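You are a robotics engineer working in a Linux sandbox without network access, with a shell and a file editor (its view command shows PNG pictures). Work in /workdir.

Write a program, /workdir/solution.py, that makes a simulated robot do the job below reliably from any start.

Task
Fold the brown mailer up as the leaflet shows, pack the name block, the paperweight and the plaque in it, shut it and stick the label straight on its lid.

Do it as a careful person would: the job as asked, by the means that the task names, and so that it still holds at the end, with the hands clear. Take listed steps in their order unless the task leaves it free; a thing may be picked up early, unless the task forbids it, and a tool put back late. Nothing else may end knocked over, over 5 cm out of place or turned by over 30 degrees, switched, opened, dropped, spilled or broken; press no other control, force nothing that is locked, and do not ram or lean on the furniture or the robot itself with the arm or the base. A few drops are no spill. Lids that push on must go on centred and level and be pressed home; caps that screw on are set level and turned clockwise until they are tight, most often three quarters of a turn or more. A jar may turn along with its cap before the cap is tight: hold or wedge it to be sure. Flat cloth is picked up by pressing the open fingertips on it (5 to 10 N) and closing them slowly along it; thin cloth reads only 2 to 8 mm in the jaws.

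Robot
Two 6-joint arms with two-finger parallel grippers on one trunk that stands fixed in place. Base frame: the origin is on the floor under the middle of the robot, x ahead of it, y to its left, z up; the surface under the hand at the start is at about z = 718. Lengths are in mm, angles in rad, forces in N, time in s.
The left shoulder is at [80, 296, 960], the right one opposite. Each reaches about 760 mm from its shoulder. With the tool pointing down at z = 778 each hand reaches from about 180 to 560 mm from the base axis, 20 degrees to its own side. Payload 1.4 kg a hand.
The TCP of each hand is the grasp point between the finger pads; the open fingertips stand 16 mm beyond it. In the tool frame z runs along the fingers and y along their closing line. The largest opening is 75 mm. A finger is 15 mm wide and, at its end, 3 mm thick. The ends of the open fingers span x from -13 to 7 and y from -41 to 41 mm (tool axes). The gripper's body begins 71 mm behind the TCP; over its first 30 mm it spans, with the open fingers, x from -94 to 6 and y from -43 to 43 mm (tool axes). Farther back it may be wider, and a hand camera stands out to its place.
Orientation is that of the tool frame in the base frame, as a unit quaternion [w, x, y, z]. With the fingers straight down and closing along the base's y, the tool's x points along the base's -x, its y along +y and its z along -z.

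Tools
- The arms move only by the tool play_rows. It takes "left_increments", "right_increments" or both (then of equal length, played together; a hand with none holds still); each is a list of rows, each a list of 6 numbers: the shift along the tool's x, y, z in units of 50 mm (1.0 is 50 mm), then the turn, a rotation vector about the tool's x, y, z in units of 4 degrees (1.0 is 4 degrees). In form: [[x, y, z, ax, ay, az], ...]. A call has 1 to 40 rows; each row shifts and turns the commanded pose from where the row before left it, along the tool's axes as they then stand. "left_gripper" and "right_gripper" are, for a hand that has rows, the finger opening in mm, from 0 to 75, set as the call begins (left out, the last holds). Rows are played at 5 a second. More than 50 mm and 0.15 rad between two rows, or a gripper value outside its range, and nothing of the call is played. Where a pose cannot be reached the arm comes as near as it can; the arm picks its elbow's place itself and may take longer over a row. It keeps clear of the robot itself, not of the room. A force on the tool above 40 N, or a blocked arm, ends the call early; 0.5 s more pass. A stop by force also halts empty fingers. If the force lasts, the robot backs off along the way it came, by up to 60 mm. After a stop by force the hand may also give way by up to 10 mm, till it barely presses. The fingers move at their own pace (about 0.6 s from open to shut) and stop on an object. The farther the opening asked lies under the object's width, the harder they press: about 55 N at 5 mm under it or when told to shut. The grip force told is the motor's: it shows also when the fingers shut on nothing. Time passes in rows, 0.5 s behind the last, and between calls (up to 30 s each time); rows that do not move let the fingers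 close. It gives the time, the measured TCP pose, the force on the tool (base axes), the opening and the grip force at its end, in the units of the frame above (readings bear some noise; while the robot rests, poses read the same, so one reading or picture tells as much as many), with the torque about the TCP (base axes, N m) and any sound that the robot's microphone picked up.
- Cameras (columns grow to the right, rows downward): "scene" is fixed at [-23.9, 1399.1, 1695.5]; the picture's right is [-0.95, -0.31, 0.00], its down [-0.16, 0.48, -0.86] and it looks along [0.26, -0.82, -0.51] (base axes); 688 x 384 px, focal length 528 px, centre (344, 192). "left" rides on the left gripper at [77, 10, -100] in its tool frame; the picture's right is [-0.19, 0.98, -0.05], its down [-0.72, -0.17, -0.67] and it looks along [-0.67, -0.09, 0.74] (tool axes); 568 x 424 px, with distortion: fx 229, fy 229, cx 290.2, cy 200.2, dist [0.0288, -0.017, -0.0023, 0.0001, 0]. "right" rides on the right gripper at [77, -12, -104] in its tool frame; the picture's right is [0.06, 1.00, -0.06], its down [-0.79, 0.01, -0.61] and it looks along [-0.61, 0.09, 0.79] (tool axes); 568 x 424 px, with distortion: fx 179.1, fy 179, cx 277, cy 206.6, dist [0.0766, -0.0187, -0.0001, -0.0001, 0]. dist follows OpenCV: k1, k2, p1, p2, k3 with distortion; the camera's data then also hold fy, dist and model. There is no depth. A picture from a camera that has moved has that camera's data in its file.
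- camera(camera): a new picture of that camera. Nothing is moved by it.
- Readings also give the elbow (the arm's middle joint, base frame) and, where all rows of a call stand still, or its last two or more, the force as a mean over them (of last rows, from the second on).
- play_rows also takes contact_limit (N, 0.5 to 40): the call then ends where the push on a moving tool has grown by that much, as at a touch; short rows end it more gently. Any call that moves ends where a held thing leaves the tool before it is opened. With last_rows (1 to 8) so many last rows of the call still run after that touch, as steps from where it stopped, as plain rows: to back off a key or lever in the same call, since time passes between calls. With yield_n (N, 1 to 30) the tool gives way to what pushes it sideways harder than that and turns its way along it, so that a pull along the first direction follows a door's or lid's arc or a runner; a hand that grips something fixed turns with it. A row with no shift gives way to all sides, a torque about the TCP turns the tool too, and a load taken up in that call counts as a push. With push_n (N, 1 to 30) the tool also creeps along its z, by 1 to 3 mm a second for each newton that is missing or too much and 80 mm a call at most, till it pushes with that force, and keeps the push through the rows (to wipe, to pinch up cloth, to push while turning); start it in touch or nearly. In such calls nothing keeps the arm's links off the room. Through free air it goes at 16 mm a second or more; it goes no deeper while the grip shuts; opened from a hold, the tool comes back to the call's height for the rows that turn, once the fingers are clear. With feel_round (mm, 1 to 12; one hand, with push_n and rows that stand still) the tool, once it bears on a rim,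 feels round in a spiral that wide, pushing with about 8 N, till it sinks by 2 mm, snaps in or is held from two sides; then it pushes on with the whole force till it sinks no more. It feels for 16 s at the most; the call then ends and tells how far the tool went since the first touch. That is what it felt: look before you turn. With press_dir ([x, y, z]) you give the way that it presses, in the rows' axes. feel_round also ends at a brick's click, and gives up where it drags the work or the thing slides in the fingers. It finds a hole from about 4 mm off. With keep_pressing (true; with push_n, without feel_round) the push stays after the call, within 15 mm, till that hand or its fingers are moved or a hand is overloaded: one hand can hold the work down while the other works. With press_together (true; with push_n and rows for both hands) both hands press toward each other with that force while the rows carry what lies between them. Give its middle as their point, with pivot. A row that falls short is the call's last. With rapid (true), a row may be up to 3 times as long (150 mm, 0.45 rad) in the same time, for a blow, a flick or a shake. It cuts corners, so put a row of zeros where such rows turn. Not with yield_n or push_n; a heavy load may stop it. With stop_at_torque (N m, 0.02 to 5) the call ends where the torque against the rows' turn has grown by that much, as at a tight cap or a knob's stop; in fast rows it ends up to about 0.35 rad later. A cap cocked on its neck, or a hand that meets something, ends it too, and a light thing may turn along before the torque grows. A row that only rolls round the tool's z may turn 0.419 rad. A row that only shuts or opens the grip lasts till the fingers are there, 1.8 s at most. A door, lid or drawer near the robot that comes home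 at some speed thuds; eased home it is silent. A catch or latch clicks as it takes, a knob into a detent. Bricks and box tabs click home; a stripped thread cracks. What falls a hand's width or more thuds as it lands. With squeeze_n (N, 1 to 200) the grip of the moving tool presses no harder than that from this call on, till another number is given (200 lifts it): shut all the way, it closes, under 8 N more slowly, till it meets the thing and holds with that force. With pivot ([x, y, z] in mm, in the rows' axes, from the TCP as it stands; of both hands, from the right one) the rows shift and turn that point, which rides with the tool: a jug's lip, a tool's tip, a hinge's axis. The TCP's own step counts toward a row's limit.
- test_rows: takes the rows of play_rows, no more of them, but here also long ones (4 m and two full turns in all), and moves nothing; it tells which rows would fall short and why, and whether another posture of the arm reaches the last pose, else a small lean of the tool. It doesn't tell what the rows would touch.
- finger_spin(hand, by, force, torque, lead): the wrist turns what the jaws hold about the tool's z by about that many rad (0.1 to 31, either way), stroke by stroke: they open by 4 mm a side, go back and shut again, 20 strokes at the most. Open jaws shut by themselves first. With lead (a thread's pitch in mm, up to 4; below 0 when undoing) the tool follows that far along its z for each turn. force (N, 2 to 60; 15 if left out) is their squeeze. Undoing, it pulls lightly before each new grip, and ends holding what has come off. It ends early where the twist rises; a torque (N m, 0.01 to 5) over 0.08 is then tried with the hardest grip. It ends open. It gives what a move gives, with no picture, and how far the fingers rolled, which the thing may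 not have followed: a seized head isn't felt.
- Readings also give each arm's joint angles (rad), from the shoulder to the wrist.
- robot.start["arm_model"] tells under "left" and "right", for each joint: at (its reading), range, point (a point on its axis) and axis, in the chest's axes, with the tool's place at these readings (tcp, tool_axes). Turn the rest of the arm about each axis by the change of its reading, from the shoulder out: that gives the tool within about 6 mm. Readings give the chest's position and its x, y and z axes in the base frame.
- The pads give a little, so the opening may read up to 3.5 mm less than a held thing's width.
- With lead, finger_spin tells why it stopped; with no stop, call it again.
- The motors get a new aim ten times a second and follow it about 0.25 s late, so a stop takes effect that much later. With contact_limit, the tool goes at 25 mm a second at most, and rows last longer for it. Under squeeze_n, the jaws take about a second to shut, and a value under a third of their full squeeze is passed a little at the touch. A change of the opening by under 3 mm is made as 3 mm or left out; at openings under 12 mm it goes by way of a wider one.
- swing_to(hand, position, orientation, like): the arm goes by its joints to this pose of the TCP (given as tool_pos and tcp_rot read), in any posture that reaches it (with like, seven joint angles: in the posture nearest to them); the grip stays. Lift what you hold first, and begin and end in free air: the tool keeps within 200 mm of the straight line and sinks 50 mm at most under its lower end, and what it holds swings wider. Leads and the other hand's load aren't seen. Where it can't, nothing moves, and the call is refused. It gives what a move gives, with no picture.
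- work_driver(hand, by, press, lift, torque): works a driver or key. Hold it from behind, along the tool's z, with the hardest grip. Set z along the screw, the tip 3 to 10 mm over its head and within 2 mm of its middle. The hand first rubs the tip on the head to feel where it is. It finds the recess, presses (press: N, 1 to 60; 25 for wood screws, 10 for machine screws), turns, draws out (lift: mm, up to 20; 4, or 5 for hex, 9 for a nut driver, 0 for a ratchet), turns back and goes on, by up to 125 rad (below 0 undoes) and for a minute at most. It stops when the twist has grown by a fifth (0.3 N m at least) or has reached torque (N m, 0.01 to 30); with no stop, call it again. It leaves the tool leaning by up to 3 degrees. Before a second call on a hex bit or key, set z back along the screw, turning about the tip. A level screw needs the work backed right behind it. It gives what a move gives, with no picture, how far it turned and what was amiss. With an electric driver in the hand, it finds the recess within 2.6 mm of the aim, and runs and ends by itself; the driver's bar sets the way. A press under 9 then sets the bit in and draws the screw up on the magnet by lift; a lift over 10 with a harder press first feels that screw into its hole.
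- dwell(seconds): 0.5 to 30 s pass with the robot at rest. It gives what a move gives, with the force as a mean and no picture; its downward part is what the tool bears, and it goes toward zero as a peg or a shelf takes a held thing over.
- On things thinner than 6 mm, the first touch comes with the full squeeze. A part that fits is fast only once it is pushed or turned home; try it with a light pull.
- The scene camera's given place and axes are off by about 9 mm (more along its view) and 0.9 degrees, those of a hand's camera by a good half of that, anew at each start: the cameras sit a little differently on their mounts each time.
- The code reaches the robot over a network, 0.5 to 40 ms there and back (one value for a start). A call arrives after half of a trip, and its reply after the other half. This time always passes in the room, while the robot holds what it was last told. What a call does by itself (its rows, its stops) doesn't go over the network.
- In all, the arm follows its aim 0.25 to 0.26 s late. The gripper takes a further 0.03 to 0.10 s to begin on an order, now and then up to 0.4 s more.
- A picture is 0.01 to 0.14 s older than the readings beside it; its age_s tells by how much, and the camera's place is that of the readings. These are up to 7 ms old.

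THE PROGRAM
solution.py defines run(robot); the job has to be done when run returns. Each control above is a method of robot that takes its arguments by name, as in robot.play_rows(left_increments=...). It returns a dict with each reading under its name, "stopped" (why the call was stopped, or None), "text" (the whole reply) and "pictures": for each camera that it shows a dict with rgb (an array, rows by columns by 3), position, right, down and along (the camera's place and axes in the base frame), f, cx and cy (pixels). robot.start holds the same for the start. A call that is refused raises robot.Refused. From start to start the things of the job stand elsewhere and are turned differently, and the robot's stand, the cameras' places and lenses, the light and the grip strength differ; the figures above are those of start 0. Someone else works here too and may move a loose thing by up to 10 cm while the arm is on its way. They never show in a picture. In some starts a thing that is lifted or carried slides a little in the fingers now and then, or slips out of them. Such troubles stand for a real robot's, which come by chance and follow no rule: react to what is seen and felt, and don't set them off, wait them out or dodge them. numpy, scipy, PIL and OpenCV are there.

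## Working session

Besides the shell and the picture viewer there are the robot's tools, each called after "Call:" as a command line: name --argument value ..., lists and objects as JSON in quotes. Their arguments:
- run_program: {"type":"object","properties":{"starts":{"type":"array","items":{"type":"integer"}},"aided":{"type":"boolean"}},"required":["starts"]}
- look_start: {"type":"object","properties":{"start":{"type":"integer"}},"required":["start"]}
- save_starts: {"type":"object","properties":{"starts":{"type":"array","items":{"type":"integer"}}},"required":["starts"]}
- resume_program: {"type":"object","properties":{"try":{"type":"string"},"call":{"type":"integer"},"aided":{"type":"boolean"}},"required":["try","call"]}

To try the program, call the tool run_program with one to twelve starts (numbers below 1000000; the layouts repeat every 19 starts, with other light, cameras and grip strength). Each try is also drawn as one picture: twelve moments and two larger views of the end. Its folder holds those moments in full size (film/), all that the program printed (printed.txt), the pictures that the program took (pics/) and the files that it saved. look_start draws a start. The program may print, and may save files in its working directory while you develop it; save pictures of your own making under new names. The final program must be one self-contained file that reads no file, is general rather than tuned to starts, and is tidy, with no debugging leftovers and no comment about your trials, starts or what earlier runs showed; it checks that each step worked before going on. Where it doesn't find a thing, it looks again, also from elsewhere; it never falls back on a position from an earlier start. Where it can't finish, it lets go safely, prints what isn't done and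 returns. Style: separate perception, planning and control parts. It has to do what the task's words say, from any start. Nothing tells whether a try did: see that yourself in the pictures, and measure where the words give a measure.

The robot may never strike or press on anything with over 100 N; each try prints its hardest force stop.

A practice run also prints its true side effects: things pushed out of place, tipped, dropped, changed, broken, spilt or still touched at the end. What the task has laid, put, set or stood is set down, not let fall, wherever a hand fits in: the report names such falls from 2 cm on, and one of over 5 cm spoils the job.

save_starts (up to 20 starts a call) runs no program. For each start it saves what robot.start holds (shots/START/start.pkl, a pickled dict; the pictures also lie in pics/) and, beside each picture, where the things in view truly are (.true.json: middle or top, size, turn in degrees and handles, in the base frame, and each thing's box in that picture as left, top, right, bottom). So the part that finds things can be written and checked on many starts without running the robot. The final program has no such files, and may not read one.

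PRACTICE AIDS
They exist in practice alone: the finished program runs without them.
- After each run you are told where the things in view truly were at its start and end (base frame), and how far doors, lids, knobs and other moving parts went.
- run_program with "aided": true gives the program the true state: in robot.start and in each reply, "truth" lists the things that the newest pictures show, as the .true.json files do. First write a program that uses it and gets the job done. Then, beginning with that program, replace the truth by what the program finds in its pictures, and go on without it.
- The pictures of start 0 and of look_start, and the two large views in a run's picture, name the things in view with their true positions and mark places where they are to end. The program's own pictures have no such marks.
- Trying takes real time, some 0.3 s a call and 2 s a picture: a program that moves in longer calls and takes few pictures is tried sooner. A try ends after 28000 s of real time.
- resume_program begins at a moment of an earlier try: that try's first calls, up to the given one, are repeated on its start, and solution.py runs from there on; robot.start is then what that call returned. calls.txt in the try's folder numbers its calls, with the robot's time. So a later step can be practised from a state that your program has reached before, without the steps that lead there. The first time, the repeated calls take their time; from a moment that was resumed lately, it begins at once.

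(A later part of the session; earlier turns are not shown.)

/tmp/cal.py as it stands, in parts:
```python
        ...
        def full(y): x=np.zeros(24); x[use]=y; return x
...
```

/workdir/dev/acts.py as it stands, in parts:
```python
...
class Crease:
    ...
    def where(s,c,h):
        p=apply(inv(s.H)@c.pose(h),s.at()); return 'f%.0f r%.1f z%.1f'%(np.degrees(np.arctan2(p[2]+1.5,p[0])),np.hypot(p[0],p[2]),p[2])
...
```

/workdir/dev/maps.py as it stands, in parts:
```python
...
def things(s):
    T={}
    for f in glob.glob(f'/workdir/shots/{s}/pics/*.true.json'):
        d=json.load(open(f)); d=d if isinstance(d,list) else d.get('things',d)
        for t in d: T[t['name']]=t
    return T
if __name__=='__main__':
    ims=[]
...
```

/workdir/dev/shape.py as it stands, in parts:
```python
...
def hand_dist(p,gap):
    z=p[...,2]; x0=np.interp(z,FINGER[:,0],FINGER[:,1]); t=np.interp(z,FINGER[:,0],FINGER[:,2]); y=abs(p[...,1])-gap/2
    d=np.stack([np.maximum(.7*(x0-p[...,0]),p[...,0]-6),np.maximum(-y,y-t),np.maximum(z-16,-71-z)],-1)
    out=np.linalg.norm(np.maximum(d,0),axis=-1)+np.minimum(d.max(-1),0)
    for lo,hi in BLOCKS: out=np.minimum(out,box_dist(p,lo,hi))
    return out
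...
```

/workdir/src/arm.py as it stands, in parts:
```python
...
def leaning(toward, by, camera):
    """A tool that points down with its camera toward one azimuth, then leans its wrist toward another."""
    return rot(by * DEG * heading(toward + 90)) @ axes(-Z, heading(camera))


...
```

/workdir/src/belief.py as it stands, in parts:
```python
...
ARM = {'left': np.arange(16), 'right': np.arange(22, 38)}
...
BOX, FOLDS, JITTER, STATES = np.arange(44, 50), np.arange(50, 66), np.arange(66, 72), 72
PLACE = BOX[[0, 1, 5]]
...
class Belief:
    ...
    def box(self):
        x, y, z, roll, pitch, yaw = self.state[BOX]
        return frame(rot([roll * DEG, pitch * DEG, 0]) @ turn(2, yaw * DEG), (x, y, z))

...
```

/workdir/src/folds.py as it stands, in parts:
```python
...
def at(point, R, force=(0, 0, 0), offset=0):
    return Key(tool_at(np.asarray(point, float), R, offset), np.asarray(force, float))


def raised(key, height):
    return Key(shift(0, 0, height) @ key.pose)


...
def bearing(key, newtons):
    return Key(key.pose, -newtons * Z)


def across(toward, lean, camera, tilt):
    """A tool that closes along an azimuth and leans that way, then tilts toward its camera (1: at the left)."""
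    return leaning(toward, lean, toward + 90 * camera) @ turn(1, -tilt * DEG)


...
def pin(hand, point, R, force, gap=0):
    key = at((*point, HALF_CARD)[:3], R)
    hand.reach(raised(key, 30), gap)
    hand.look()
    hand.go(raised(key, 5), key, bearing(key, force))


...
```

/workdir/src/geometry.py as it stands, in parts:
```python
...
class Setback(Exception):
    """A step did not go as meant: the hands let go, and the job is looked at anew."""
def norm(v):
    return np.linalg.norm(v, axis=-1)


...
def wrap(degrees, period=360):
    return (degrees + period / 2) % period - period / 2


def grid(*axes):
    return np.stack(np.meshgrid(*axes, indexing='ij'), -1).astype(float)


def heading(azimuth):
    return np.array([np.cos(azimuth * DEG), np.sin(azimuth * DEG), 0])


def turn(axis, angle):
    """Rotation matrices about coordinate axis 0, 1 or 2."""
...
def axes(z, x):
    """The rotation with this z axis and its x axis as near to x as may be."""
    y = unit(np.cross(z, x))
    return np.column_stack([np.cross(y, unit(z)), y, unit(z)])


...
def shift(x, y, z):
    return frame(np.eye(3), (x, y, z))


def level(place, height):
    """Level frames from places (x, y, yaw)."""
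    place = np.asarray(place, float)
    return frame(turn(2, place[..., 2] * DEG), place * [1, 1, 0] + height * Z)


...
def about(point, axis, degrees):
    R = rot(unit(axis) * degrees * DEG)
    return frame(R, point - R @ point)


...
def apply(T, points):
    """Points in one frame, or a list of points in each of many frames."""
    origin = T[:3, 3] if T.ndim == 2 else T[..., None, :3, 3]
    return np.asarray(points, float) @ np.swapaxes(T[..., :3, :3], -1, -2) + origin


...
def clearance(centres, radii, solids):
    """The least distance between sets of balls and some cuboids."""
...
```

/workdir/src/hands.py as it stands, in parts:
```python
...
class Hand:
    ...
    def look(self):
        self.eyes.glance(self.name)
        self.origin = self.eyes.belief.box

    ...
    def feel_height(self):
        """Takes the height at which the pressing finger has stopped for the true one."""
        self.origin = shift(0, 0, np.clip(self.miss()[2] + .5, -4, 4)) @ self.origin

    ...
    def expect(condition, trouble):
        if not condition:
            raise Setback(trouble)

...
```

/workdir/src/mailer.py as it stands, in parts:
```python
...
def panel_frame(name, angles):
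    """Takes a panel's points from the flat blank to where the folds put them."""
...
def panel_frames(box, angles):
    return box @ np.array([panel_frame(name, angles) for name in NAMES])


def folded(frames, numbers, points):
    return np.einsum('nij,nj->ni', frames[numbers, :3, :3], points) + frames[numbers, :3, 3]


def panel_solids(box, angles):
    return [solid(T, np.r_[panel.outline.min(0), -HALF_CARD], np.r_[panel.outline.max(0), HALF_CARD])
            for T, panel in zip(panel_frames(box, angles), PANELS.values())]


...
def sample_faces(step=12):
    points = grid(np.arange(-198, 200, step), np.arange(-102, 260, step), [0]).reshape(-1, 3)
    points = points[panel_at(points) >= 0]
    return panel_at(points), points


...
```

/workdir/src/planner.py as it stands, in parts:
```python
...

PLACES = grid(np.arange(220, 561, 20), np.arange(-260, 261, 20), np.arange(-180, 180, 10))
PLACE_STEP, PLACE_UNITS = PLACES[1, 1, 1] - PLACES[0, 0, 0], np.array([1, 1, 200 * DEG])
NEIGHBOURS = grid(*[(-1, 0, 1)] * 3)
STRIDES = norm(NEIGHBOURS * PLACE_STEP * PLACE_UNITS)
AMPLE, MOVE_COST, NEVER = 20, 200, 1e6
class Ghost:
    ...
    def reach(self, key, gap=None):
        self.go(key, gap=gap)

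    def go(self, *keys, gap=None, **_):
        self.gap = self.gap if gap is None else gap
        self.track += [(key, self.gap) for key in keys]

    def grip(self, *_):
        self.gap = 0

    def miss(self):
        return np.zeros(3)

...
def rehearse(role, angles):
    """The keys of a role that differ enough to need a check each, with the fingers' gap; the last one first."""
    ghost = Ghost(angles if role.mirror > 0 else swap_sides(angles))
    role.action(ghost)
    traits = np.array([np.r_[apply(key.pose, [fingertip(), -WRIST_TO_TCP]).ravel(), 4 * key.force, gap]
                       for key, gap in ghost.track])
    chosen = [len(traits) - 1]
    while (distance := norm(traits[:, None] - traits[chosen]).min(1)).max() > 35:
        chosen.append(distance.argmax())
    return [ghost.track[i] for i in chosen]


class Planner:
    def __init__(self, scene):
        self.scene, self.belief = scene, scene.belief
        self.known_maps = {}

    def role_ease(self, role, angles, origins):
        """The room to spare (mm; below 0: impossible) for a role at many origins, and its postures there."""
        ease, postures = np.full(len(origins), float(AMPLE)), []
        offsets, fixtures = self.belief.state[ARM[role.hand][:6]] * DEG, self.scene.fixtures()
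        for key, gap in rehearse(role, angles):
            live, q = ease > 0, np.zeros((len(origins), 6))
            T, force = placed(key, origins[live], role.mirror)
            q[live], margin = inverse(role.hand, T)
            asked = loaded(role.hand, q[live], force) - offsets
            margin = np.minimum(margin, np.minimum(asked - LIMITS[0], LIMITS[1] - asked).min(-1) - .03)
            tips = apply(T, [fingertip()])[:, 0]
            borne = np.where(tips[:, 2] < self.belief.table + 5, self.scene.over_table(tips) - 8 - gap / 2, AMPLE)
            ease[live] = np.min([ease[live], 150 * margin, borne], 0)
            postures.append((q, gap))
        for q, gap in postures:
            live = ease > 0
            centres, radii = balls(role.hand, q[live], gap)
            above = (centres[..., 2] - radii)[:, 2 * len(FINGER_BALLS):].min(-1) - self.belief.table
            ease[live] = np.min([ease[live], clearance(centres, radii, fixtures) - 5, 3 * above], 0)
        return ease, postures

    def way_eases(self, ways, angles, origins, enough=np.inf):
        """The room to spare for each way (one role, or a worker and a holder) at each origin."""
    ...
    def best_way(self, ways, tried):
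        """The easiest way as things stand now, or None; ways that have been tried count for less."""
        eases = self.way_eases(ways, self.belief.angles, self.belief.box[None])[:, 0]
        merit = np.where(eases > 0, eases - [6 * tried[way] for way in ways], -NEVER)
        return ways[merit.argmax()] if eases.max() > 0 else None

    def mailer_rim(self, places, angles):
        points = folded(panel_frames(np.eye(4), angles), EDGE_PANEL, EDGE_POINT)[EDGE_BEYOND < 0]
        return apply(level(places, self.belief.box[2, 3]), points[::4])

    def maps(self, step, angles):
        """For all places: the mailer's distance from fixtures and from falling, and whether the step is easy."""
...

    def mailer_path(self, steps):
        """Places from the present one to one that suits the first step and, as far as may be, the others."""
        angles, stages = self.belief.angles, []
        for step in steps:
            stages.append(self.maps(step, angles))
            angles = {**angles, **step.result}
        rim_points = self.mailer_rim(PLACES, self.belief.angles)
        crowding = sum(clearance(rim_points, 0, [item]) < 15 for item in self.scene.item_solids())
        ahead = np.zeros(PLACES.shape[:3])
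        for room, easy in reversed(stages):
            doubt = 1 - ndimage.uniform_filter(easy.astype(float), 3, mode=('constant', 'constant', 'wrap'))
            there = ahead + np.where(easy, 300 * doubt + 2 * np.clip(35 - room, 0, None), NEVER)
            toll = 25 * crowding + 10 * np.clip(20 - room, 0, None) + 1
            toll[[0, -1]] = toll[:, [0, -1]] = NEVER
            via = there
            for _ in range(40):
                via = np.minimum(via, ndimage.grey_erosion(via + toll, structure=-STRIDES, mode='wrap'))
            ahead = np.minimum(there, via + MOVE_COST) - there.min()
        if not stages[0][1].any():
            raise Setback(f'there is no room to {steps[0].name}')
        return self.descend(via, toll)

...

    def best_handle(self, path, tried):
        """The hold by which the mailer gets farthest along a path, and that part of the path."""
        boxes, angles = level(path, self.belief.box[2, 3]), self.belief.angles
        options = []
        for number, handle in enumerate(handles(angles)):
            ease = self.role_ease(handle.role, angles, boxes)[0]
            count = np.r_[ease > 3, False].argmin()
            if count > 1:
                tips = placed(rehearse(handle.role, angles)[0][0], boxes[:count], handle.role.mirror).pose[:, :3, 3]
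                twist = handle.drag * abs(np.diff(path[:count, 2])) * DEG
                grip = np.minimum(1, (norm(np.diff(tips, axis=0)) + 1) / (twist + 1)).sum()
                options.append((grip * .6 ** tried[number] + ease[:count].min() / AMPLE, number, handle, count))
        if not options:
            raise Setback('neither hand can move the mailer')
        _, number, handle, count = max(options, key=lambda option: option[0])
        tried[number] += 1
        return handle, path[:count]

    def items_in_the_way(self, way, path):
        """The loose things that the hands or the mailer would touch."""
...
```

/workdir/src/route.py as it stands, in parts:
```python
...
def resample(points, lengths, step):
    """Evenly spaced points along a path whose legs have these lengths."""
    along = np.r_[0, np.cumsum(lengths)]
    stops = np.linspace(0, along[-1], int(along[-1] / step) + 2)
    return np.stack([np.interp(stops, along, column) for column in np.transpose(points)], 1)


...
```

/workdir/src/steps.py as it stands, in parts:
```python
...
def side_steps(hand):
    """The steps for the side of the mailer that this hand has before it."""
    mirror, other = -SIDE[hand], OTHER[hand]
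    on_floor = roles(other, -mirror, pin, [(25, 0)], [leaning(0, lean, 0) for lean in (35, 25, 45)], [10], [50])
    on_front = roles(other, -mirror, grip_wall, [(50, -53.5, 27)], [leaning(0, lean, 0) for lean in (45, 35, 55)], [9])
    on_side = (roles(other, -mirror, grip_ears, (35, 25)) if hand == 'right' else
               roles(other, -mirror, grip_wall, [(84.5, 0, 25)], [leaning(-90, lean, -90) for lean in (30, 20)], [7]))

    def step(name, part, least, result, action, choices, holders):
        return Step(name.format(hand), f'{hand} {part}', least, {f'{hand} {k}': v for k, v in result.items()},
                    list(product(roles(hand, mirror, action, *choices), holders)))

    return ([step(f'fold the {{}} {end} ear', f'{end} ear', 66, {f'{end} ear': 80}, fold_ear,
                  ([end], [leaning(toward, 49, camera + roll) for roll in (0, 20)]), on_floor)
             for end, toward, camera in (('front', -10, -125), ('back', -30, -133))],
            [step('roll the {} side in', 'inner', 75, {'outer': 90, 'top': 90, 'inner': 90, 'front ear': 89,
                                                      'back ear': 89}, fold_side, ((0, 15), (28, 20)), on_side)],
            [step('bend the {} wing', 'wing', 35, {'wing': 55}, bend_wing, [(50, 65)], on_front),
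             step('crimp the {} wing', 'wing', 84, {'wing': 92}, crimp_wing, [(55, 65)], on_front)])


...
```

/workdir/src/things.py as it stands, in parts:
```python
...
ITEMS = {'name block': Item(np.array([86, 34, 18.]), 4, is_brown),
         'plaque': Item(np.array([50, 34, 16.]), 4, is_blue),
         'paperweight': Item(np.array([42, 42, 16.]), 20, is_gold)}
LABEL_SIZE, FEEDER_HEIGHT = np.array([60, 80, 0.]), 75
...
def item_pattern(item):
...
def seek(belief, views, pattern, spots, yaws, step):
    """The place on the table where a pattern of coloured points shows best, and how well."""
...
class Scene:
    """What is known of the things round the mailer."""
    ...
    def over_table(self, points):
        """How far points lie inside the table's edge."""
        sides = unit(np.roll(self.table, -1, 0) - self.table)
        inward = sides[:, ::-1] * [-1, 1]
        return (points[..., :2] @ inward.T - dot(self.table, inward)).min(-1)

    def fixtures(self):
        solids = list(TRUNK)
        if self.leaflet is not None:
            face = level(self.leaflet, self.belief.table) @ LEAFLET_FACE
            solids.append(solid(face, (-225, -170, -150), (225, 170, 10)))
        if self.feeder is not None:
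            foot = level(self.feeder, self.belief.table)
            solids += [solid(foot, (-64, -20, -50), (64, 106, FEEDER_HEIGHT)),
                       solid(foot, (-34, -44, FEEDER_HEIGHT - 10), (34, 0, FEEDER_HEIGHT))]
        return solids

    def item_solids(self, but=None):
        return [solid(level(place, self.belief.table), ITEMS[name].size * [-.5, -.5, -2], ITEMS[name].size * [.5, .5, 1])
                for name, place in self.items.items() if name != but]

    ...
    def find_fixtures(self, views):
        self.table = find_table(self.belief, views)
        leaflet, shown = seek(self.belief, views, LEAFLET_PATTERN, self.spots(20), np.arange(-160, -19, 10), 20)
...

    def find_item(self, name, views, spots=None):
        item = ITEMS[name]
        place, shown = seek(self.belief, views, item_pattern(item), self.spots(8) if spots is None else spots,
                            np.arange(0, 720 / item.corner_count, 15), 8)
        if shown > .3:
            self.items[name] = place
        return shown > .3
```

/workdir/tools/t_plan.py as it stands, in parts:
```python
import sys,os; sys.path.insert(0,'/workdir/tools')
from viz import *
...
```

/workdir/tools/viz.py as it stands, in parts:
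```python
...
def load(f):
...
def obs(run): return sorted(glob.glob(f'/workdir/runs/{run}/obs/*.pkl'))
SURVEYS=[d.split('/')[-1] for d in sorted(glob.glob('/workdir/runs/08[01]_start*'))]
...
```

```bash
cd /workdir; grep -n "def sync" -A28 dev/acts.py | cut -c1-240; grep -n "def angles\|def true_angles\|def box" -A22 dev/*.py | cut -c1-240 | head -70; python - <<'E'
import sys; sys.path.insert(0,'tools')
from viz import *
v=load(obs('082_start38')[12])
for k,t in v.truth.items():
    if k in('brown mailer','lid','front','label','plaque') or 'goal' in k: print(k,t)
E
```

```text
dev/acts.py:52:def boxpose(M,x,y,yaw): return frame(rot([0,0,yaw*DEG]),[x,y,M[2,3]])
dev/acts.py-53-def carry(c,h,N,x=30,roll=1,lift=12):
dev/acts.py-54-    M=sync(c); f=now(c,'front'); F=panel_frames(np.eye(4),{'front':f})['front']
dev/acts.py-55-    K=lambda r:F@hand([x,-53.5-r,0],[0,1,0],[roll,0,0])
dev/acts.py-56-    transit(c,h,M@K(70),30); c.go(**{h:M@K(28)}); c.go(**G(h,0),hold=4); c.say('grip',h)
dev/acts.py-57-    c.go(**{h:[up(M,lift)@K(28)]+[up(blend(M,N,s),lift)@K(28) for s in np.linspace(0,1,12)]+[N@K(28)]}); c.say('set',h)
dev/acts.py-58-    c.go(**G(h,30),hold=3); c.go(**{h:N@K(80)}); sync(c); c.say('off',h)
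dev/acts.py-59-def park(c,h): transit(c,h,frame(DOWN,[300,300*SIDE[h],900]))
dev/acts.py-60-def ori(az,le,ro,k=1):
dev/acts.py-61-    if k<0: az,ro=180-az,180-ro
dev/acts.py-62-    return rot(le*DEG*dirn(az+90))@axes_zx([0,0,-1],dirn(ro))
dev/acts.py-63-def at(p,R,e=END): return frame(R,np.asarray(p,float)-R@np.asarray(e,float))
dev/acts.py-64-def pin2(c,h,M,x=25,y=0,f=10,gap=50,le=35):
dev/acts.py-65-    k=-SIDE[h]; K=lambda z:M@at([k*x,y,z],ori(0,le,0,k))
dev/acts.py-66-    transit(c,h,K(25),gap); c.go(**{h:[K(6),K(1.3),(K(1.3),-f*Z)]}); return [K(1.3),K(25)]
dev/acts.py-67-def ear(c,h,name,f1=143,hold=8):
dev/acts.py-68-    M=sync(c); ang=c.e.angles(); k=-SIDE[h]; s=-1 if name[0]=='f' else 1
dev/acts.py-69-    R=ori(-10,48,-125,k) if s<0 else ori(-30,50,-133,k)
dev/acts.py-70-    def K(f,r=36,off=5,load=0):
dev/acts.py-71-        F=panel_frames(np.eye(4),{**ang,name:f})[name]; y=s*np.interp(f,[45,90,140],[80,69,62])
dev/acts.py-72-        return M@at(apply(F,[k*(85+r),y,-off]),R),load*(M@F)[:3,2]
dev/acts.py-73-    transit(c,h,K(0,40,16),0)
dev/acts.py-74-    for fs in ([0,15,30,45,60,75,90],[105,120,130,f1]):
--
dev/est.py:27:    def box(s,x=None):
dev/est.py-28-        b=(s.x if x is None else x)[BOX]; return frame(rot(np.r_[b[3:5],0]*DEG)@rot([0,0,b[5]*DEG]),b[:3])
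dev/est.py:29:    def angles(s,x=None): return dict(zip(HINGES,(s.x if x is None else x)[ANG]))
dev/est.py-30-    def twists(s,h,q):
dev/est.py-31-        F,P,A=s.kin[h].chain(q); tcp=F[:3,3]
dev/est.py-32-        pts=np.array([(P[1]+P[2])/2,(P[2]+P[3])/2,P[4],P[5],apply(F,[-44,0,-110])]); w=9.8e-3*np.array([1.3,1,.4,.35,.7])
dev/est.py-33-        g=np.array([np.cross(w[j-1:]@(pts[j-1:]-P[j]),[0,0,-1])@A[j] for j in range(1,5)])
dev/est.py-34-        Jm=np.c_[np.cross(A,tcp-P),A]*DEG; I=np.eye(3)
dev/est.py-35-        return np.vstack([Jm,Jm[1:5]*g[:,None],np.c_[I,0*I],np.c_[np.cross(I,tcp-P[0]),I]*DEG])
dev/est.py-36-    def tool(s,h,r,x=None):
dev/est.py-37-        T=read_pose(r,h); e=(s.x if x is None else x)[ARM[h]][:16]@s.twists(h,np.array(r[h+'_joint angles'])[J])
dev/est.py-38-        return frame(rot(e[3:])@T[:3,:3],T[:3,3]+e[:3])
dev/est.py-39-    def to_reading(s,h,T,q):
dev/est.py-40-        U=T
dev/est.py-41-        for _ in range(2):
dev/est.py-42-            q,err=s.kin[h].ik(U,q); e=s.x[ARM[h]][:16]@s.twists(h,q)
dev/est.py-43-            U=frame(rot(-e[3:])@T[:3,:3],T[:3,3]-e[:3])
dev/est.py-44-        return U,q,err
dev/est.py-45-    def cam_mount(s,h,x=None):
dev/est.py-46-        m=(s.x if x is None else x)[ARM[h]][16:]; C=s.mount[h]
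dev/est.py-47-        return frame(rot(m[3:]*DEG)@C[:3,:3],C[:3,3]+m[:3])
dev/est.py-48-    def camera(s,h,r,x=None):
dev/est.py-49-        x=s.x if x is None else x; T=s.tool(h,r,x); j=x[JIT]
dev/est.py-50-        return frame(rot(j[3:]*DEG)@T[:3,:3],T[:3,3]+j[:3])@s.cam_mount(h,x)
dev/est.py-51-    def see_tips(s,h,r,pic):
--
dev/shape.py:5:def box_dist(p,lo,hi):
dev/shape.py-6-    d=np.maximum(lo-p,p-hi); return np.linalg.norm(np.maximum(d,0),axis=-1)+np.minimum(d.max(-1),0)
dev/shape.py-7-def hand_dist(p,gap):
dev/shape.py-8-    z=p[...,2]; x0=np.interp(z,FINGER[:,0],FINGER[:,1]); t=np.interp(z,FINGER[:,0],FINGER[:,2]); y=abs(p[...,1])-gap/2
dev/shape.py-9-    d=np.stack([np.maximum(.7*(x0-p[...,0]),p[...,0]-6),np.maximum(-y,y-t),np.maximum(z-16,-71-z)],-1)
dev/shape.py-10-    out=np.linalg.norm(np.maximum(d,0),axis=-1)+np.minimum(d.max(-1),0)
dev/shape.py-11-    for lo,hi in BLOCKS: out=np.minimum(out,box_dist(p,lo,hi))
dev/shape.py-12-    return out
dev/shape.py-13-def hand_points(gap):
dev/shape.py-14-    P=[(x,k*(gap/2+t),z) for z,x0,t in FINGER for x in np.linspace(x0,6,2+int(-x0/30)) for k in (-1,1)]
dev/shape.py-15-    for lo,hi in BLOCKS:
dev/shape.py-16-        g=[np.linspace(a,b,2+int((b-a)/35)) for a,b in zip(lo,hi)]
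dev/shape.py-17-        P+=[p for p in np.stack(np.meshgrid(*g),-1).reshape(-1,3) if ((p==lo)|(p==hi)).sum()>=2]
dev/shape.py-18-    return np.array(P,float)
dev/shape.py-19-def panel_points(step=4):
dev/shape.py-20-    out={}
dev/shape.py-21-    for n in NAMES:
dev/shape.py-22-        o=np.array(PAN[n][3],float); g=np.stack(np.meshgrid(*[np.arange(a+step/2,b,step) for a,b in zip(o.min(0),o.max(0))]),-1).reshape(-1,2)
dev/shape.py-23-        e=np.concatenate([np.linspace(a,b,2+int(np.linalg.norm(b-a)/3)) for a,b in zip(o,np.roll(o,-1,0))]); g=np.vstack([g[inside(n,g)],e]); out[n]=np.c_[g,0*g[:,0]]
dev/shape.py-24-    return out
brown mailer {'name': 'brown mailer', 'centre': [348.0, 55.0, 719.0], 'size': [176.0, 107.0, 3.0], 'yaw': -104.0, 'tilt': 0, 'foot_top_z': [718.0, 721.0]}
plaque {'name': 'plaque', 'centre': [595.0, 267.0, 726.0], 'size': [50.0, 34.0, 16.0], 'yaw': -151.0, 'tilt': 0, 'foot_top_z': [718.0, 734.0]}
label {'name': 'label', 'centre': [557.0, -175.0, 793.0], 'size': [60.0, 80.0, 0.0], 'yaw': -118.0, 'tilt': 0, 'foot_top_z': [792.0, 794.0]}
front {'name': 'brown mailer front wall', 'centre': [270.0, 75.0, 719.0], 'moves': 'turns', 'axis': [0.25, 0.97, 0.0], 'pivot': [296.0, 68.0, 719.0], 'now': 0.0, 'shut_open': [90.0, 0.0]}
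lid {'name': 'brown mailer lid', 'centre': [503.0, 15.0, 719.0], 'moves': 'turns', 'axis': [-0.25, -0.97, 0.0], 'pivot': [453.0, 28.0, 719.0], 'now': -0.0, 'shut_open': [90.0, 0.0]}
```

```bash
cd /workdir; head -4 dev/shape.py | cut -c1-400; cat > /tmp/pk.py <<'E'
import sys; sys.path.insert(0,'/workdir/tools')
from viz import *
from steps import *
FINGER=None
exec(open('/workdir/dev/shape.py').read().split('def hand_points')[0].replace('from ','#from '))
ang={'front':90,'back':90,'lid':15}
for s in ('left ','right '): ang.update({s+'outer':90,s+'top':90,s+'inner':90,s+'front ear':90,s+'back ear':90})
n,p=sample_faces(3); P=folded(panel_frames(np.eye(4),ang),n,p)
def test(name,slot,toward,width,leans,tilts):
  for cam in (1,-1):
    for lean in leans:
      o=[]
      for tilt in tilts:
        edge=np.r_[slot,1.5]+width/2*heading(toward)
        T=about(edge,heading(toward+90),lean)@at((*slot,6.5),across(toward,0,cam,tilt)).pose
        d=hand_dist(apply(inv(T),P),width+8)-1.5
        o.append(f'{d.min():4.0f} {NAMES[n[d.argmin()]][:9]:9}')
      print(name,'cam az',wrap(toward+90*cam),'lean',lean,*o)
test('block',(-20,24),-90,34,(0,10,15,20),(-15,0,15,30))
test('blockfront',(-20,-16),-90,34,(0,10),(-15,0,15,30))
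test('pw',(43,-3),-90,42,(0,10),(-15,0,15,30))
test('pl',(-22,-16),0,50,(0,),(-15,0,15,30))
test('pl y',(-22,-20),-90,34,(0,),(-15,0,15,30))
E
python /tmp/pk.py
```

```text
from est import *
# finger sections: z, least x, thickness
FINGER=np.array([(-71,-94,23),(-50,-92,21),(-40,-62,17),(-25,-40,11),(-10,-25,6),(5,-13,3.5),(16,-4,2.5)])
BLOCKS=np.array([[(-94,-45,-101),(6,45,-71)],[(-74,-30,-185),(-14,30,-101)],[(-94,-22,-130),(-70,22,-101)],[(70,-22,-120),(98,22,-92)],[(-14,-12,-122),(70,12,-100)]],float)
block cam az 0.0 lean 0  -25 left wing  -31 tuck       -31 tuck       -31 tuck     
block cam az 0.0 lean 10  -14 lid        -14 left wing  -15 lid        -16 lid      
block cam az 0.0 lean 15  -12 left oute   -5 left wing   -5 lid         -5 lid      
block cam az 0.0 lean 20  -12 left inne   -7 left inne    1 floor        0 floor    
block cam az -180.0 lean 0  -30 tuck       -30 tuck       -31 tuck       -31 tuck     
block cam az -180.0 lean 10  -14 lid        -14 lid        -15 lid        -16 lid      
block cam az -180.0 lean 15   -9 right inn   -5 lid         -5 lid         -5 lid      
block cam az -180.0 lean 20   -9 right inn    3 floor        1 floor        0 floor    
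blockfront cam az 0.0 lean 0  -11 left top    -1 tuck        -1 left wing   -3 lid      
blockfront cam az 0.0 lean 10  -10 left oute   -6 front       -6 front       -5 front    
blockfront cam az -180.0 lean 0   -8 right inn   -1 tuck        -1 lid         -3 lid      
blockfront cam az -180.0 lean 10  -10 front       -6 front       -6 front       -8 front    
pw cam az 0.0 lean 0  -10 tuck       -12 tuck       -14 tuck       -12 lid      
pw cam az 0.0 lean 10   -6 front        2 front        1 front       -2 front    
pw cam az -180.0 lean 0   -9 right out  -11 tuck       -14 tuck       -14 tuck     
pw cam az -180.0 lean 10  -10 right top   -9 right top    1 front       -1 front    
pl cam az 90.0 lean 0  -12 lid        -12 lid        -12 lid        -31 tuck     
pl cam az -90.0 lean 0  -15 lid        -30 lid        -15 lid          3 floor    
pl y cam az 0.0 lean 0  -11 left oute   -0 front       -1 front       -1 front    
pl y cam az -180.0 lean 0   -9 front       -0 front       -1 front       -3 front    
```

```bash
cd /workdir; python - <<'E'
import re
def sub(f,a,b,n=1):
    s=open(f).read(); assert a in s,(f,a); open(f,'w').write(s.replace(a,b) if n==0 else s.replace(a,b,n))
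# things
sub('src/things.py','''        item = ITEMS[name]
        place, shown = seek(self.belief, views, item_pattern(item), self.spots(8) if spots is None else spots,
                            np.arange(0, 720 / item.corner_count, 15), 8)
''','''        item, spots = ITEMS[name], self.spots(8) if spots is None else spots.reshape(-1, 2)
        if self.leaflet is not None:
            x, y = ((spots - self.leaflet[:2]) @ turn(2, self.leaflet[2] * DEG)[:2, :2]).T
            spots = spots[(y < -100) | (abs(x) > 300 + .7 * y)]
        if not len(spots):
            return False
        place, shown = seek(self.belief, views, item_pattern(item), spots,
                            np.arange(0, 720 / item.corner_count, 15), 8)
''')
sub('src/things.py','''    def fixtures(self):
        solids = list(TRUNK)''','''    def fixtures(self, with_feeder=True):
        solids = list(TRUNK)''')
sub('src/things.py','''        if self.feeder is not None:
            foot''','''        if self.feeder is not None and with_feeder:
            foot''')
E
cat > src/loads.py <<'E'
from folds import *

# ======================================================================================================
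# Control: what a hand does with an item or the label, in that thing's frame or the mailer's
# ======================================================================================================

Grasp = namedtuple('Grasp', 'key width toward')
TIP_HEIGHT = 4
LABEL_SPOT = np.array([20, 0, 54.5])


def item_grasp(name, toward, camera, tilt):
    key = at((0, 0, TIP_HEIGHT + abs(tilt) / 15), across(toward, 0, camera, tilt))
    return Grasp(key, abs(heading(toward)) @ ITEMS[name].size, toward)


def pick_up(hand, grasp):
    touching = raised(grasp.key, -TIP_HEIGHT)
    hand.reach(raised(grasp.key, 50), min(grasp.width + 28, 75))
    hand.look()
    hand.go(raised(grasp.key, 24))
    hand.look()
    hand.go(grasp.key, touching, bearing(touching, 6), step=15, hold=1)
    hand.expect(hand.miss()[2] < 9, 'a finger came down on something')
    hand.feel_height()
    hand.go(touching, grasp.key)
    hand.grip(200, grasp.width - 8, grasp.width + 5)
    hand.go(raised(grasp.key, 25), step=12)


def set_down(hand, grasp, spot, lean):
    """With a lean, the item comes down on one edge and tips flat as the fingers open."""
    edge = spot + grasp.width / 2 * heading(grasp.toward)
    key = Key(about(edge, heading(grasp.toward + 90), lean) @ shift(*spot) @ grasp.key.pose)
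    above = Key(shift(*(64 * Z + lean * heading(grasp.toward) if spot[2] else 25 * Z)) @ key.pose)
    hand.reach(above)
    hand.go(between(above, key, .85), step=15)
    hand.go(key, bearing(key, 4), step=5, hold=1)
    hand.expect(norm(hand.miss()) < 22, 'the thing does not go down')
    hand.go(key)
    hand.go(gap=grasp.width + 12, hold=3)
    hand.go(above)


def label_key(y, z, slope, swing, camera):
    """A key at the label's near end, with a finger above it and one below."""
    return at((0, y, z), turn(0, -slope * DEG) @ turn(2, swing * DEG) @ axes(Y, camera * X))


def peel_label(hand, slope, swing, camera):
    hand.reach(label_key(-62, 3, slope, swing, camera), 22)
    hand.look()
    hand.go(label_key(-27, -2, slope, swing, camera), step=10, hold=1)
    hand.grip(200, -2, 3)
    hand.go(*(label_key(y, z, slope + z / 4, swing, camera)
              for y, z in ((-32, 8), (-40, 20), (-55, 35), (-80, 50), (-95, 75))), step=6)


def lay_label(hand, slope, swing, camera):
    """Lowers the drooping label till its far end lies on the lid."""
    first, *others = (Key(shift(*LABEL_SPOT) @ label_key(y, z, slope + 15, swing, camera).pose)
                      for y, z in ((-55, 90), (-12, 70), (-12, 52), (-14, 40), (-21, 28), (-25, 14), (-27, 6)))
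    hand.reach(first)
    hand.look()
    hand.go(*others, step=6, hold=1)


def let_label_go(hand, slope, swing, camera):
    first, *others = (Key(shift(*LABEL_SPOT) @ label_key(y, z, slope + 15, swing, camera).pose)
                      for y, z in ((-25, 12), (-32, 12), (-46, 15), (-55, 18), (-70, 30)))
    hand.go(first, gap=12, hold=3)
    hand.go(*others, step=4)


def press_label(hand, R):
    pin(hand, LABEL_SPOT + 22 * Y, R, 7)


def smooth_label(hand, R):
    for y in (0, -27):
        key = at(LABEL_SPOT + y * Y, R)
        hand.go(raised(key, 25), raised(key, 4), key, bearing(key, 7), hold=2)
        hand.go(key, raised(key, 25))
E
cat > src/steps.py <<'E'
from loads import *

# ======================================================================================================
# Planning: the steps of the job, and the ways in which each can be done
# ======================================================================================================

Step = namedtuple('Step', 'name subject least result ways')
Handle = namedtuple('Handle', 'role drag')
# For each item: its spot in the mailer, the closing direction, the lean, and the cameras' sides with tilts.
PACKING = {'name block': ((-20, 24), -90, 20, ((-1, 0), (-1, 15), (1, 15), (1, 30), (-1, 30))),
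           'paperweight': ((43, -3), -90, 10, ((1, 0), (1, 15), (-1, 15), (-1, 25))),
           'plaque': ((-22, -17), 0, 0, ((-1, 30), (-1, 38)))}


class Role:
    """What one hand does in a step."""

    def __init__(self, hand, mirror, action, *arguments):
        self.hand, self.mirror, self.action, self.arguments = hand, mirror, action, arguments

    def act(self, actor):
        self.action(actor, *self.arguments)


def roles(hand, mirror, action, *choices):
    """An action with every combination of its arguments, the preferred ones first."""
    return [Role(hand, mirror, action, *arguments) for arguments in product(*choices)]


def wall_ways(action, point, leans, force):
    """One hand works on the front or the back wall while the other pins the floor down."""
    ways = []
    for hand, mirror in product(HANDS, (1, -1)):
        holders = [role for camera in (1, -1) for role in roles(
            OTHER[hand], mirror, pin, [point], [across(-90, lean, camera, tilt) for lean, tilt in leans], [force])]
        ways += product(roles(hand, mirror, action, (0, 15, 30)), holders)
    return ways


def side_steps(hand):
    """The steps for the side of the mailer that this hand has before it."""
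    mirror, other = -SIDE[hand], OTHER[hand]
    on_floor = roles(other, -mirror, pin, [(25, 0)], [leaning(0, lean, 0) for lean in (35, 25, 45)], [10], [50])
    on_front = roles(other, -mirror, grip_wall, [(50, -53.5, 27)], [leaning(0, lean, 0) for lean in (45, 35, 55)], [9])
    on_side = (roles(other, -mirror, grip_ears, (35, 25)) if hand == 'right' else
               roles(other, -mirror, grip_wall, [(84.5, 0, 25)], [leaning(-90, lean, -90) for lean in (30, 20)], [7]))

    def step(name, part, least, result, action, choices, holders):
        return Step(name.format(hand), f'{hand} {part}', least, {f'{hand} {k}': v for k, v in result.items()},
                    list(product(roles(hand, mirror, action, *choices), holders)))

    return ([step(f'fold the {{}} {end} ear', f'{end} ear', 66, {f'{end} ear': 80}, fold_ear,
                  ([end], [leaning(toward, 49, camera + roll) for roll in (0, 20)]), on_floor)
             for end, toward, camera in (('front', -10, -125), ('back', -30, -133))],
            [step('roll the {} side in', 'inner', 75, {'outer': 90, 'top': 90, 'inner': 90, 'front ear': 89,
                                                      'back ear': 89}, fold_side, ((0, 15), (28, 20)), on_side)],
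            [step('bend the {} wing', 'wing', 35, {'wing': 55}, bend_wing, [(50, 65)], on_front),
             step('crimp the {} wing', 'wing', 84, {'wing': 92}, crimp_wing, [(55, 65)], on_front)])


def packing_step(name):
    spot, toward, lean, styles = PACKING[name]
    return Step(f'pack the {name}', name, None, {},
                [(Role(hand, 1, set_down, item_grasp(name, toward, *style), np.r_[spot, HALF_CARD], lean),)
                 for hand, style in product(HANDS, styles)])


def job_steps(peelings):
    """All steps in their order, given the roles by which the label can be had from its feeder."""
    walls = [Step('pry the front wall up', 'front', 11, {'front': 20},
                  wall_ways(pry_front, (40, 30), list(product((-20, -8), (0, 20, 40))), 22)),
             Step('fold the back wall', 'back', 68, {'back': 81, 'lid': 15},
                  wall_ways(fold_back, (10, -38), list(product([52], (0, 15, 30))), 18)),
             Step('fold the front wall', 'front', 72, {'front': 83},
                  wall_ways(fold_front, (40, 14), list(product([0], (20, 35, 50))), 18))]
    ears, sides, wings = (right + left for right, left in zip(side_steps('right'), side_steps('left')))
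    tuck_ways = [way for hand in HANDS for way in product(
        roles(hand, -SIDE[hand], bend_tuck, (45, 60)),
        roles(OTHER[hand], SIDE[hand], grip_wall, [(50, -53.5, 27)], [leaning(0, lean, 0) for lean in (45, 55)], [9]))]
    label_ways = [(presser, Role(peeling.hand, 1, lay_label, *peeling.arguments)) for hand in HANDS
                  for pressers in [roles(OTHER[hand], 1, press_label, [
                      leaning(toward, lean, toward) for lean in (30, 45)
                      for toward in 90 - SIDE[hand] * np.array([90, 55, 120])])]
                  for peeling in peelings if peeling.hand == hand for presser in pressers]
    return [*walls, *ears, *sides, *map(packing_step, PACKING), *wings,
            Step('bend the tuck flap', 'tuck', 45, {'tuck': 58, 'lid': -4}, tuck_ways),
            Step('shut the lid', 'lid', 85, {'lid': 92, 'tuck': 88},
                 [(role,) for hand in HANDS for role in roles(hand, -SIDE[hand], shut_lid, (15, 30))]),
            Step('stick the label on', 'label', None, {}, label_ways)]


def handles(angles):
    """The holds by which one hand can move the mailer; drag tells how hard they make it to turn on the spot."""
    def pressing(point, towards, drag):
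        return [Handle(role, drag) for hand, mirror in product(HANDS, (1, -1)) for role in roles(
            hand, mirror, pin, [point], [leaning(toward, lean, toward) for lean in (12, 32) for toward in towards],
            [16], [75])]

    if angles['lid'] > 60:
        return pressing((0, 0, 55), (0, -45, -90, 45), 350)
    if angles['front'] > 60:
        return [Handle(role, 0) for hand, mirror in product(HANDS, (1, -1)) for role in roles(
            hand, mirror, grip_wall, [apply(panel_frame('front', angles), (30, -81, 0))],
            [across(-90, 92 - angles['front'], 1, tilt) for tilt in (0, 20, 40)], [0])]
    holds = pressing((176, 0), (0, 25, -25, 180), 110) + pressing((115, 0), (0, 25, -25, 180), 120)
    if angles['back'] + angles['lid'] < 5:
        holds += pressing((0, 81), (90, 65, -65, -90), 250) + pressing((0, 236), (90, 70, -70, -90), 180)
        holds += pressing((0, 0), (0, 45, -45), 350)
    return holds
E
python - <<'E'
def sub(f,a,b,n=1):
    s=open(f).read(); assert a in s,(f,a); open(f,'w').write(s.replace(a,b) if n==0 else s.replace(a,b,n))
open('/workdir/tools/ed.py','w').write('''def sub(f,a,b,n=1):
    f='/workdir/src/'+f+'.py' if '/' not in f else f
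    s=open(f).read(); assert a in s,(f,a); open(f,'w').write(s.replace(a,b) if n==0 else s.replace(a,b,n))
def between(f,a,b,new):
    """replaces from the start of a up to (not including) b; b None: to the end"""
    f='/workdir/src/'+f+'.py' if '/' not in f else f
    s=open(f).read(); i=s.index(a); j=len(s) if b is None else s.index(b,i+1); open(f,'w').write(s[:i]+new+s[j:])
''')
import sys; sys.path.insert(0,'/workdir/tools')
from ed import *
between('steps','    label_ways = [(presser','    return [*walls','')
sub('steps','''def job_steps(peelings):''','''def label_step(peelings):
    ways = []
    for hand in HANDS:
        pressers = [Role(OTHER[hand], 1, press_label, leaning(toward, lean, toward))
                    for lean, toward in product((30, 45), 90 - SIDE[hand] * np.array([90, 55, 120]))]
        ways += product(pressers, [Role(hand, 1, lay_label, *role.arguments)
                                   for role in peelings if role.hand == hand])
    return Step('stick the label on', 'label', None, {}, ways)


def job_steps(peelings):''')
sub('steps',"Step('stick the label on', 'label', None, {}, label_ways)]","label_step(peelings)]")
sub('planner','role.action(ghost)','role.act(ghost)')
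sub('planner','''    def role_ease(self, role, angles, origins):''','''    def role_ease(self, role, angles, origins, solids=None):''')
sub('planner',"self.belief.state[ARM[role.hand][:6]] * DEG, self.scene.fixtures()","self.belief.state[ARM[role.hand][:6]] * DEG, solids or self.scene.fixtures()")
between('planner','    def mailer_path','    def best_handle','''    def itinerary(self, steps):
        """Paths for the mailer: one to a place that suits the first step, then those that later steps need."""
        angles, stages = self.belief.angles, []
        for step in steps:
            stages.append((*self.maps(step, angles), MOVE_COST * (5 if angles['lid'] > 60 else 1)))
            angles = {**angles, **step.result}
        if not stages[0][1].any():
            raise Setback(f'there is no room to {steps[0].name}')
        rim_points = self.mailer_rim(PLACES, self.belief.angles)
        crowding = sum(clearance(rim_points, 0, [item]) < 15 for item in self.scene.item_solids())
        ahead, tables = np.zeros(PLACES.shape[:3]), []
        for room, easy, move_cost in reversed(stages):
            doubt = 1 - ndimage.uniform_filter(easy.astype(float), 3, mode=('constant', 'constant', 'wrap'))
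            there = ahead + np.where(easy, 300 * doubt + 2 * np.clip(35 - room, 0, None), NEVER)
            toll = 25 * crowding + 10 * np.clip(20 - room, 0, None) + 1
            toll[[0, -1]] = toll[:, [0, -1]] = NEVER
            via = there
            for _ in range(40):
                via = np.minimum(via, ndimage.grey_erosion(via + toll, structure=-STRIDES, mode='wrap'))
            ahead = np.minimum(there, via + move_cost) - there.min()
            tables.insert(0, (via, toll, there > via + move_cost))
        place, paths = self.belief.state[PLACE], []
        for cost, toll, worth_moving in tables:
            if not paths or worth_moving[nearest_cell(place)]:
                paths.append(descend(place, cost, toll))
                place = paths[-1][-1]
        return paths

''')
sub('planner','''class Planner:''','''def nearest_cell(place):
    offsets = PLACES - place
    offsets[..., 2] = wrap(offsets[..., 2])
    return np.unravel_index(norm(offsets * PLACE_UNITS).argmin(), PLACES.shape[:3])


def descend(start, cost, toll):
    """The path of places along which the cost falls most steeply."""
    cell, moves = nearest_cell(start), NEIGHBOURS.reshape(-1, 3).astype(int)
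    path = [np.r_[PLACES[cell][:2], start[2] + wrap(PLACES[cell][2] - start[2])]]
    while True:
        around = (cell + moves) % cost.shape
        onward = (cost + toll)[tuple(around.T)] + STRIDES.ravel()
        if onward.min() > cost[cell] + .01:
            break
        cell = tuple(around[onward.argmin()])
        path.append(path[-1] + moves[onward.argmin()] * PLACE_STEP)
    path = np.array([start, *path[1:-1], path[-1]])
    path[1:-1] = (path[:-2] + path[1:-1] + path[2:]) / 3
    return resample(path, norm(np.diff(path, axis=0) * PLACE_UNITS), 12)


def alike(name, places):
    """For each place of an item, those that can't be told from it."""
    return places[..., None, :] + np.outer(np.arange(0, 360, 180 if ITEMS[name].corner_count == 4 else 20), Z)


class Planner:''')
s=open('/workdir/src/planner.py').read()
open('/workdir/src/planner.py','w').write(s+'''
    def pick_eases(self, name, hand, grasp, places):
        """The room to spare for taking or leaving an item at each of some places."""
        solids = (self.scene.fixtures() + self.scene.item_solids(but=name)
                  + [panel for panel in panel_solids(self.belief.box, self.belief.angles)
                     if panel[0][2, 3] > self.belief.table + 8])
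        origins = level(places.reshape(-1, 3), self.belief.table)
        return self.role_ease(Role(hand, 1, pick_up, grasp), {}, origins, solids)[0].reshape(places.shape[:-1])

    def best_pick(self, name, options):
        """Of some pairs of a hand and a grasp, the easiest one for an item, with the item's place; or None."""
        places = alike(name, self.scene.items[name])
        eases = np.array([self.pick_eases(name, hand, grasp, places) for hand, grasp in options])
        option, place = np.unravel_index(eases.argmax(), eases.shape)
        return (*options[option], places[place]) if eases.max() > 1 else None

    def parking_place(self, name, hand, grasp, later, paths):
        """A place for an item, clear of the mailer's paths, where one of the later hands and grasps can take it."""
        spots = self.scene.spots(25)
        spots = np.c_[spots, np.full(len(spots), self.belief.table + 10)]
        spots = spots[(self.scene.over_table(spots) > 55) & (clearance(spots[:, None], 0, self.scene.fixtures()) > 55)
                      & (clearance(spots[:, None], 0, self.scene.item_solids(but=name)) > 60)]
        taken = apply(level(np.vstack([path[::-3] for path in paths] + [self.belief.state[PLACE]]), self.belief.table),
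                      folded(panel_frames(np.eye(4), self.belief.angles), FACE_PANEL, FACE_POINT)[::5] * [1, 1, 0])
        free = np.array([norm(taken - spot).min() for spot in spots])
        places = spots[free > 65, None] * [1, 1, 0] + np.outer(np.arange(0, 360, 20), Z)
        turned = np.max([self.pick_eases(name, *option, places) for option in later], 0)
        turned = np.max([np.roll(turned, int(yaw) // 20, 1) for yaw in alike(name, np.zeros(3))[:, 2]], 0)
        ease = np.minimum(self.pick_eases(name, hand, grasp, places), turned)
        if not (ease > 4).any():
            raise Setback(f'there is no room to put the {name} aside')
        merit = (np.minimum(free[free > 65, None], 170) + 3 * ease
                 - norm(places[..., :2] - self.scene.items[name][:2]) / 10)
        return places[ease > 4][merit[ease > 4].argmax()]

    def peelings(self):
        """The roles by which the label can be had from its feeder."""
        origin = level([self.scene.feeder], self.belief.table + FEEDER_HEIGHT)
        return [role for hand in HANDS
                for role in roles(hand, 1, peel_label, (27, 17, 37), (0, 20, -20, 35), (1, -1))
                if self.role_ease(role, {}, origin, self.scene.fixtures(with_feeder=False))[0][0] > 8]
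''')
E
cat > tools/t_plan.py <<'E'
import sys,os; sys.path.insert(0,'/workdir/tools')
from viz import *
from planner import *
def scene(run):
    f=f'/tmp/scene_{run}.pkl'
    if os.path.exists(f): return pickle.load(open(f,'rb'))
    V=[load(f) for f in obs(run)[:19]]; sc=Scene(V[18].b); sc.find_fixtures(V[:8]); [sc.find_item(n,V[:8]) for n in ITEMS]; pickle.dump(sc,open(f,'wb')); return sc
PX=lambda p:np.c_[(700-p[:,1])/3.5,(900-p[:,0])/3.5].astype(np.int32)
def poly(im,S,c):
    for T,h in S: cv2.polylines(im,[cv2.convexHull(PX(apply(T,grid(*[(-1,1)]*3).reshape(-1,3)*h)))],True,c)
def base(sc):
    im=np.full((240,400,3),255,np.uint8); cv2.polylines(im,[PX(sc.table)],True,(0,0,0)); poly(im,sc.fixtures()+sc.item_solids(),(90,90,90)); return im
I=lambda p:np.round(p).astype(int).tolist()
if __name__=='__main__':
  ims=[]
  for run in (SURVEYS+['082_start46'])[int(sys.argv[1])::2]:
    sc=scene(run); b=sc.belief; P=Planner(sc); pe=P.peelings(); S=job_steps(pe); im=base(sc); t=time.time(); o=run[4:]+f' peel{len(pe)}'; cols=iter([(255,0,0),(0,160,0),(0,0,255),(200,0,200)]*5)
    def dots(c):
        for p in PX(apply(b.box,folded(panel_frames(np.eye(4),b.angles),EDGE_PANEL,EDGE_POINT)[EDGE_BEYOND<0])): im[p[1]:p[1]+1,p[0]:p[0]+1]=c
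    def park(n,later,paths):
        global o
        pk=P.best_pick(n,[(h,item_grasp(n,tw,1,ti)) for ti in (0,20,40,55,-15) for tw in ((90,0) if n=='plaque' else (90,)) for h in HANDS])
        if pk is None: raise Setback('no pick '+n)
        sc.items[n]=P.parking_place(n,*pk[:2],later,paths); o+=f' {n[:3]}>{pk[0][0]}{I(sc.items[n][:2])}'; poly(im,sc.item_solids(),(0,200,200))
    opts=lambda ways:[(r.hand,r.arguments[0]) for r, in ways]
    dots((200,150,0))
    try:
      for i,s in enumerate(S):
        for k in range(5):
            w=P.best_way(s.ways,Counter())
            if w: break
            paths=P.itinerary(S[i:]); h,part=P.best_handle(paths[0],Counter())
            for n in P.items_in_the_way([h.role],part): park(n,opts(packing_step(n).ways),paths)
            o+=f' |{i}:{I(part[-1])} {len(part)}/{len(paths[0])} {h.role.hand[0]}{h.drag}'; b.state[PLACE]=part[-1]; dots(next(cols))
        if s.subject in ITEMS:
            e=P.way_eases(s.ways,b.angles,b.box[None])[:,0]; op=opts([w for w,x in zip(s.ways,e) if x>0])
            if not P.best_pick(s.subject,op): o+=' re'; park(s.subject,op,[]); assert P.best_pick(s.subject,op)
            del sc.items[s.subject]
        else:
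            for n in P.items_in_the_way(w,b.state[PLACE][None]): o+=f' s{i}'; park(n,opts(packing_step(n).ways),P.itinerary(S[i:]))
        if s.subject=='label': o+=f' L{w[1].arguments}'
        for n,a in s.result.items(): b.state[FOLDS[HINGES.index(n)]]=a
    except Setback as e: o+=' !!'+str(e)
    print(o.replace(', ',','),round(time.time()-t),flush=True); ims.append(im)
  pickle.dump(ims,open(f'/tmp/ims{sys.argv[1]}.pkl','wb'))
E
rm -f /tmp/scene_*.pkl; sed -i 's/np.arange(-260, 261, 20)/np.arange(-260, 321, 20)/' src/planner.py; export OMP_NUM_THREADS=1 OPENBLAS_NUM_THREADS=1; (timeout 570 python tools/t_plan.py 0 > /tmp/p0.txt 2>&1 &  timeout 570 python tools/t_plan.py 1 > /tmp/p1.txt 2>&1; wait); cat /tmp/p0.txt /tmp/p1.txt
```

```text
start38 peel26 pap>l[575,350] |1:[380,60,-180] 24/24 l110 |3:[400,-80,-100] 28/28 r0 L(27,0,-1) 46
Traceback (most recent call last):
  File "/workdir/tools/t_plan.py", line 32, in <module>
    paths=P.itinerary(S[i:]); h,part=P.best_handle(paths[0],Counter())
  File "/workdir/src/planner.py", line 142, in itinerary
    stages.append((*self.maps(step, angles), MOVE_COST * (5 if angles['lid'] > 60 else 1)))
                    ~~~~~~~~~^^^^^^^^^^^^^^
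  File "/workdir/src/planner.py", line 134, in maps
    easy[room > 10] = self.way_eases(step.ways, angles, boxes[room > 10], 6).max(0) > 6
                      ~~~~~~~~~~~~~~~~~~~~~~~~~~~~~~~~~~~~~~~~~~~~~~~~~~~~~~~~~~^^^
ValueError: zero-size array to reduction operation maximum which has no identity
start41 peel11 nam>l[475,525] |3:[420,160,-90] 29/29 l0 re pla>l[550,425] |14:[420,160,-70] 7/7 l0 L(27,20,-1) 33
start40 peel4 pap>l[250,625] |1:[360,160,-20] 11/11 l180 |2:[360,300,-30] 14/14 l120 |3:[360,280,-80] 16/16 l0 |5:[400,240,-90] 7/7 l0 !!there is no room to roll the right side in 28
start43 peel15 |1:[380,100,-180] 18/18 r180 s1 pap>l[575,375] |3:[420,80,-90] 29/29 r0 re pla>l[650,225] L(27,0,1) 47
Traceback (most recent call last):
  File "/workdir/tools/t_plan.py", line 32, in <module>
    paths=P.itinerary(S[i:]); h,part=P.best_handle(paths[0],Counter())
  File "/workdir/src/planner.py", line 142, in itinerary
    stages.append((*self.maps(step, angles), MOVE_COST * (5 if angles['lid'] > 60 else 1)))
                    ~~~~~~~~~^^^^^^^^^^^^^^
  File "/workdir/src/planner.py", line 134, in maps
    easy[room > 10] = self.way_eases(step.ways, angles, boxes[room > 10], 6).max(0) > 6
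                      ~~~~~~~~~~~~~~~~~~~~~~~~~~~~~~~~~~~~~~~~~~~~~~~~~~~~~~~~~~^^^
ValueError: zero-size array to reduction operation maximum which has no identity
```

```bash
cd /workdir; export OMP_NUM_THREADS=1; cat > /tmp/t.py <<'E'
import sys; sys.path.insert(0,'/workdir/tools')
from t_plan import *
for run in SURVEYS+['082_start46']:
    sc=scene(run); P=Planner(sc); b=sc.belief
    o=level([sc.feeder],b.table+75)
    out=''
    for cam in (1,-1):
      for sw in (-20,0,20,35,45):
        out+=''.join('.123456789'[int(np.clip(P.role_ease(Role('right',1,peel_label,sl,sw,cam),{},o,sc.fixtures(False))[0][0]/2.1+.99,0,9))] for sl in (7,17,27,37,47,57))+' '
      out+='| '
    print(run[4:],out,I(sc.feeder))
E
python /tmp/t.py
```

```text
start38 5999.. 999999 .99999 .39999 ..9999 | ...... ...... ...... ...... ..1... |  [560, -174, -117]
start41 ...... ...... ...... ...... ...... | ..9999 .99999 699999 .9995. ...... |  [484, -306, -60]
start39 ...... ...... ...... ...... ...... | ...... ....59 ....99 ....99 ....99 |  [352, -406, -87]
start40 .....5 .....4 ...... ...... ...... | .....6 ....99 ..4999 599999 .99999 |  [360, -126, -48]
start42 999999 499999 .49999 ..9999 ..3999 | ...... ...... ..7433 ..6998 ..6999 |  [516, -122, -99]
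start43 ..9999 ..6999 ..9999 ...... ...... | ..4999 ..9999 .99999 999999 599999 |  [504, -354, -87]
start44 ...... ...... ...... ...... ...... | ...... .....8 .54799 ...233 ...... |  [328, -442, -69]
start47 ...... ...... ...... ...... ...... | ...... ...... ....49 ....99 .....2 |  [112, -498, -108]
start48 ...... ...... ...... ...... ...... | ...... ...... ...... ...... ...... |  [232, -470, -123]
start50 ...555 ...... ...... ...... ...... | ..9999 .99999 999999 499998 ..31.. |  [496, -258, -57]
start51 ...999 ...999 .....8 .....4 .....7 | ...... .....2 .....9 ....59 ...599 |  [388, -190, -93]
start52 ...... ...... ...... ...... ...... | .99999 999999 69997. ...... ...... |  [564, -246, -45]
start54 ..9999 ...999 ...999 ..1999 ...146 | ...999 ...999 ...999 ..8999 .99999 |  [456, -410, -108]
start56 599999 799999 .39999 ..5999 ...999 | ...... ...... ...... ...2.. ...631 |  [520, -278, -123]
start46 ..9999 ..9999 ..9999 .....1 ...... | ..9999 ..9999 .99999 999999 999999 |  [540, -254, -78]
```

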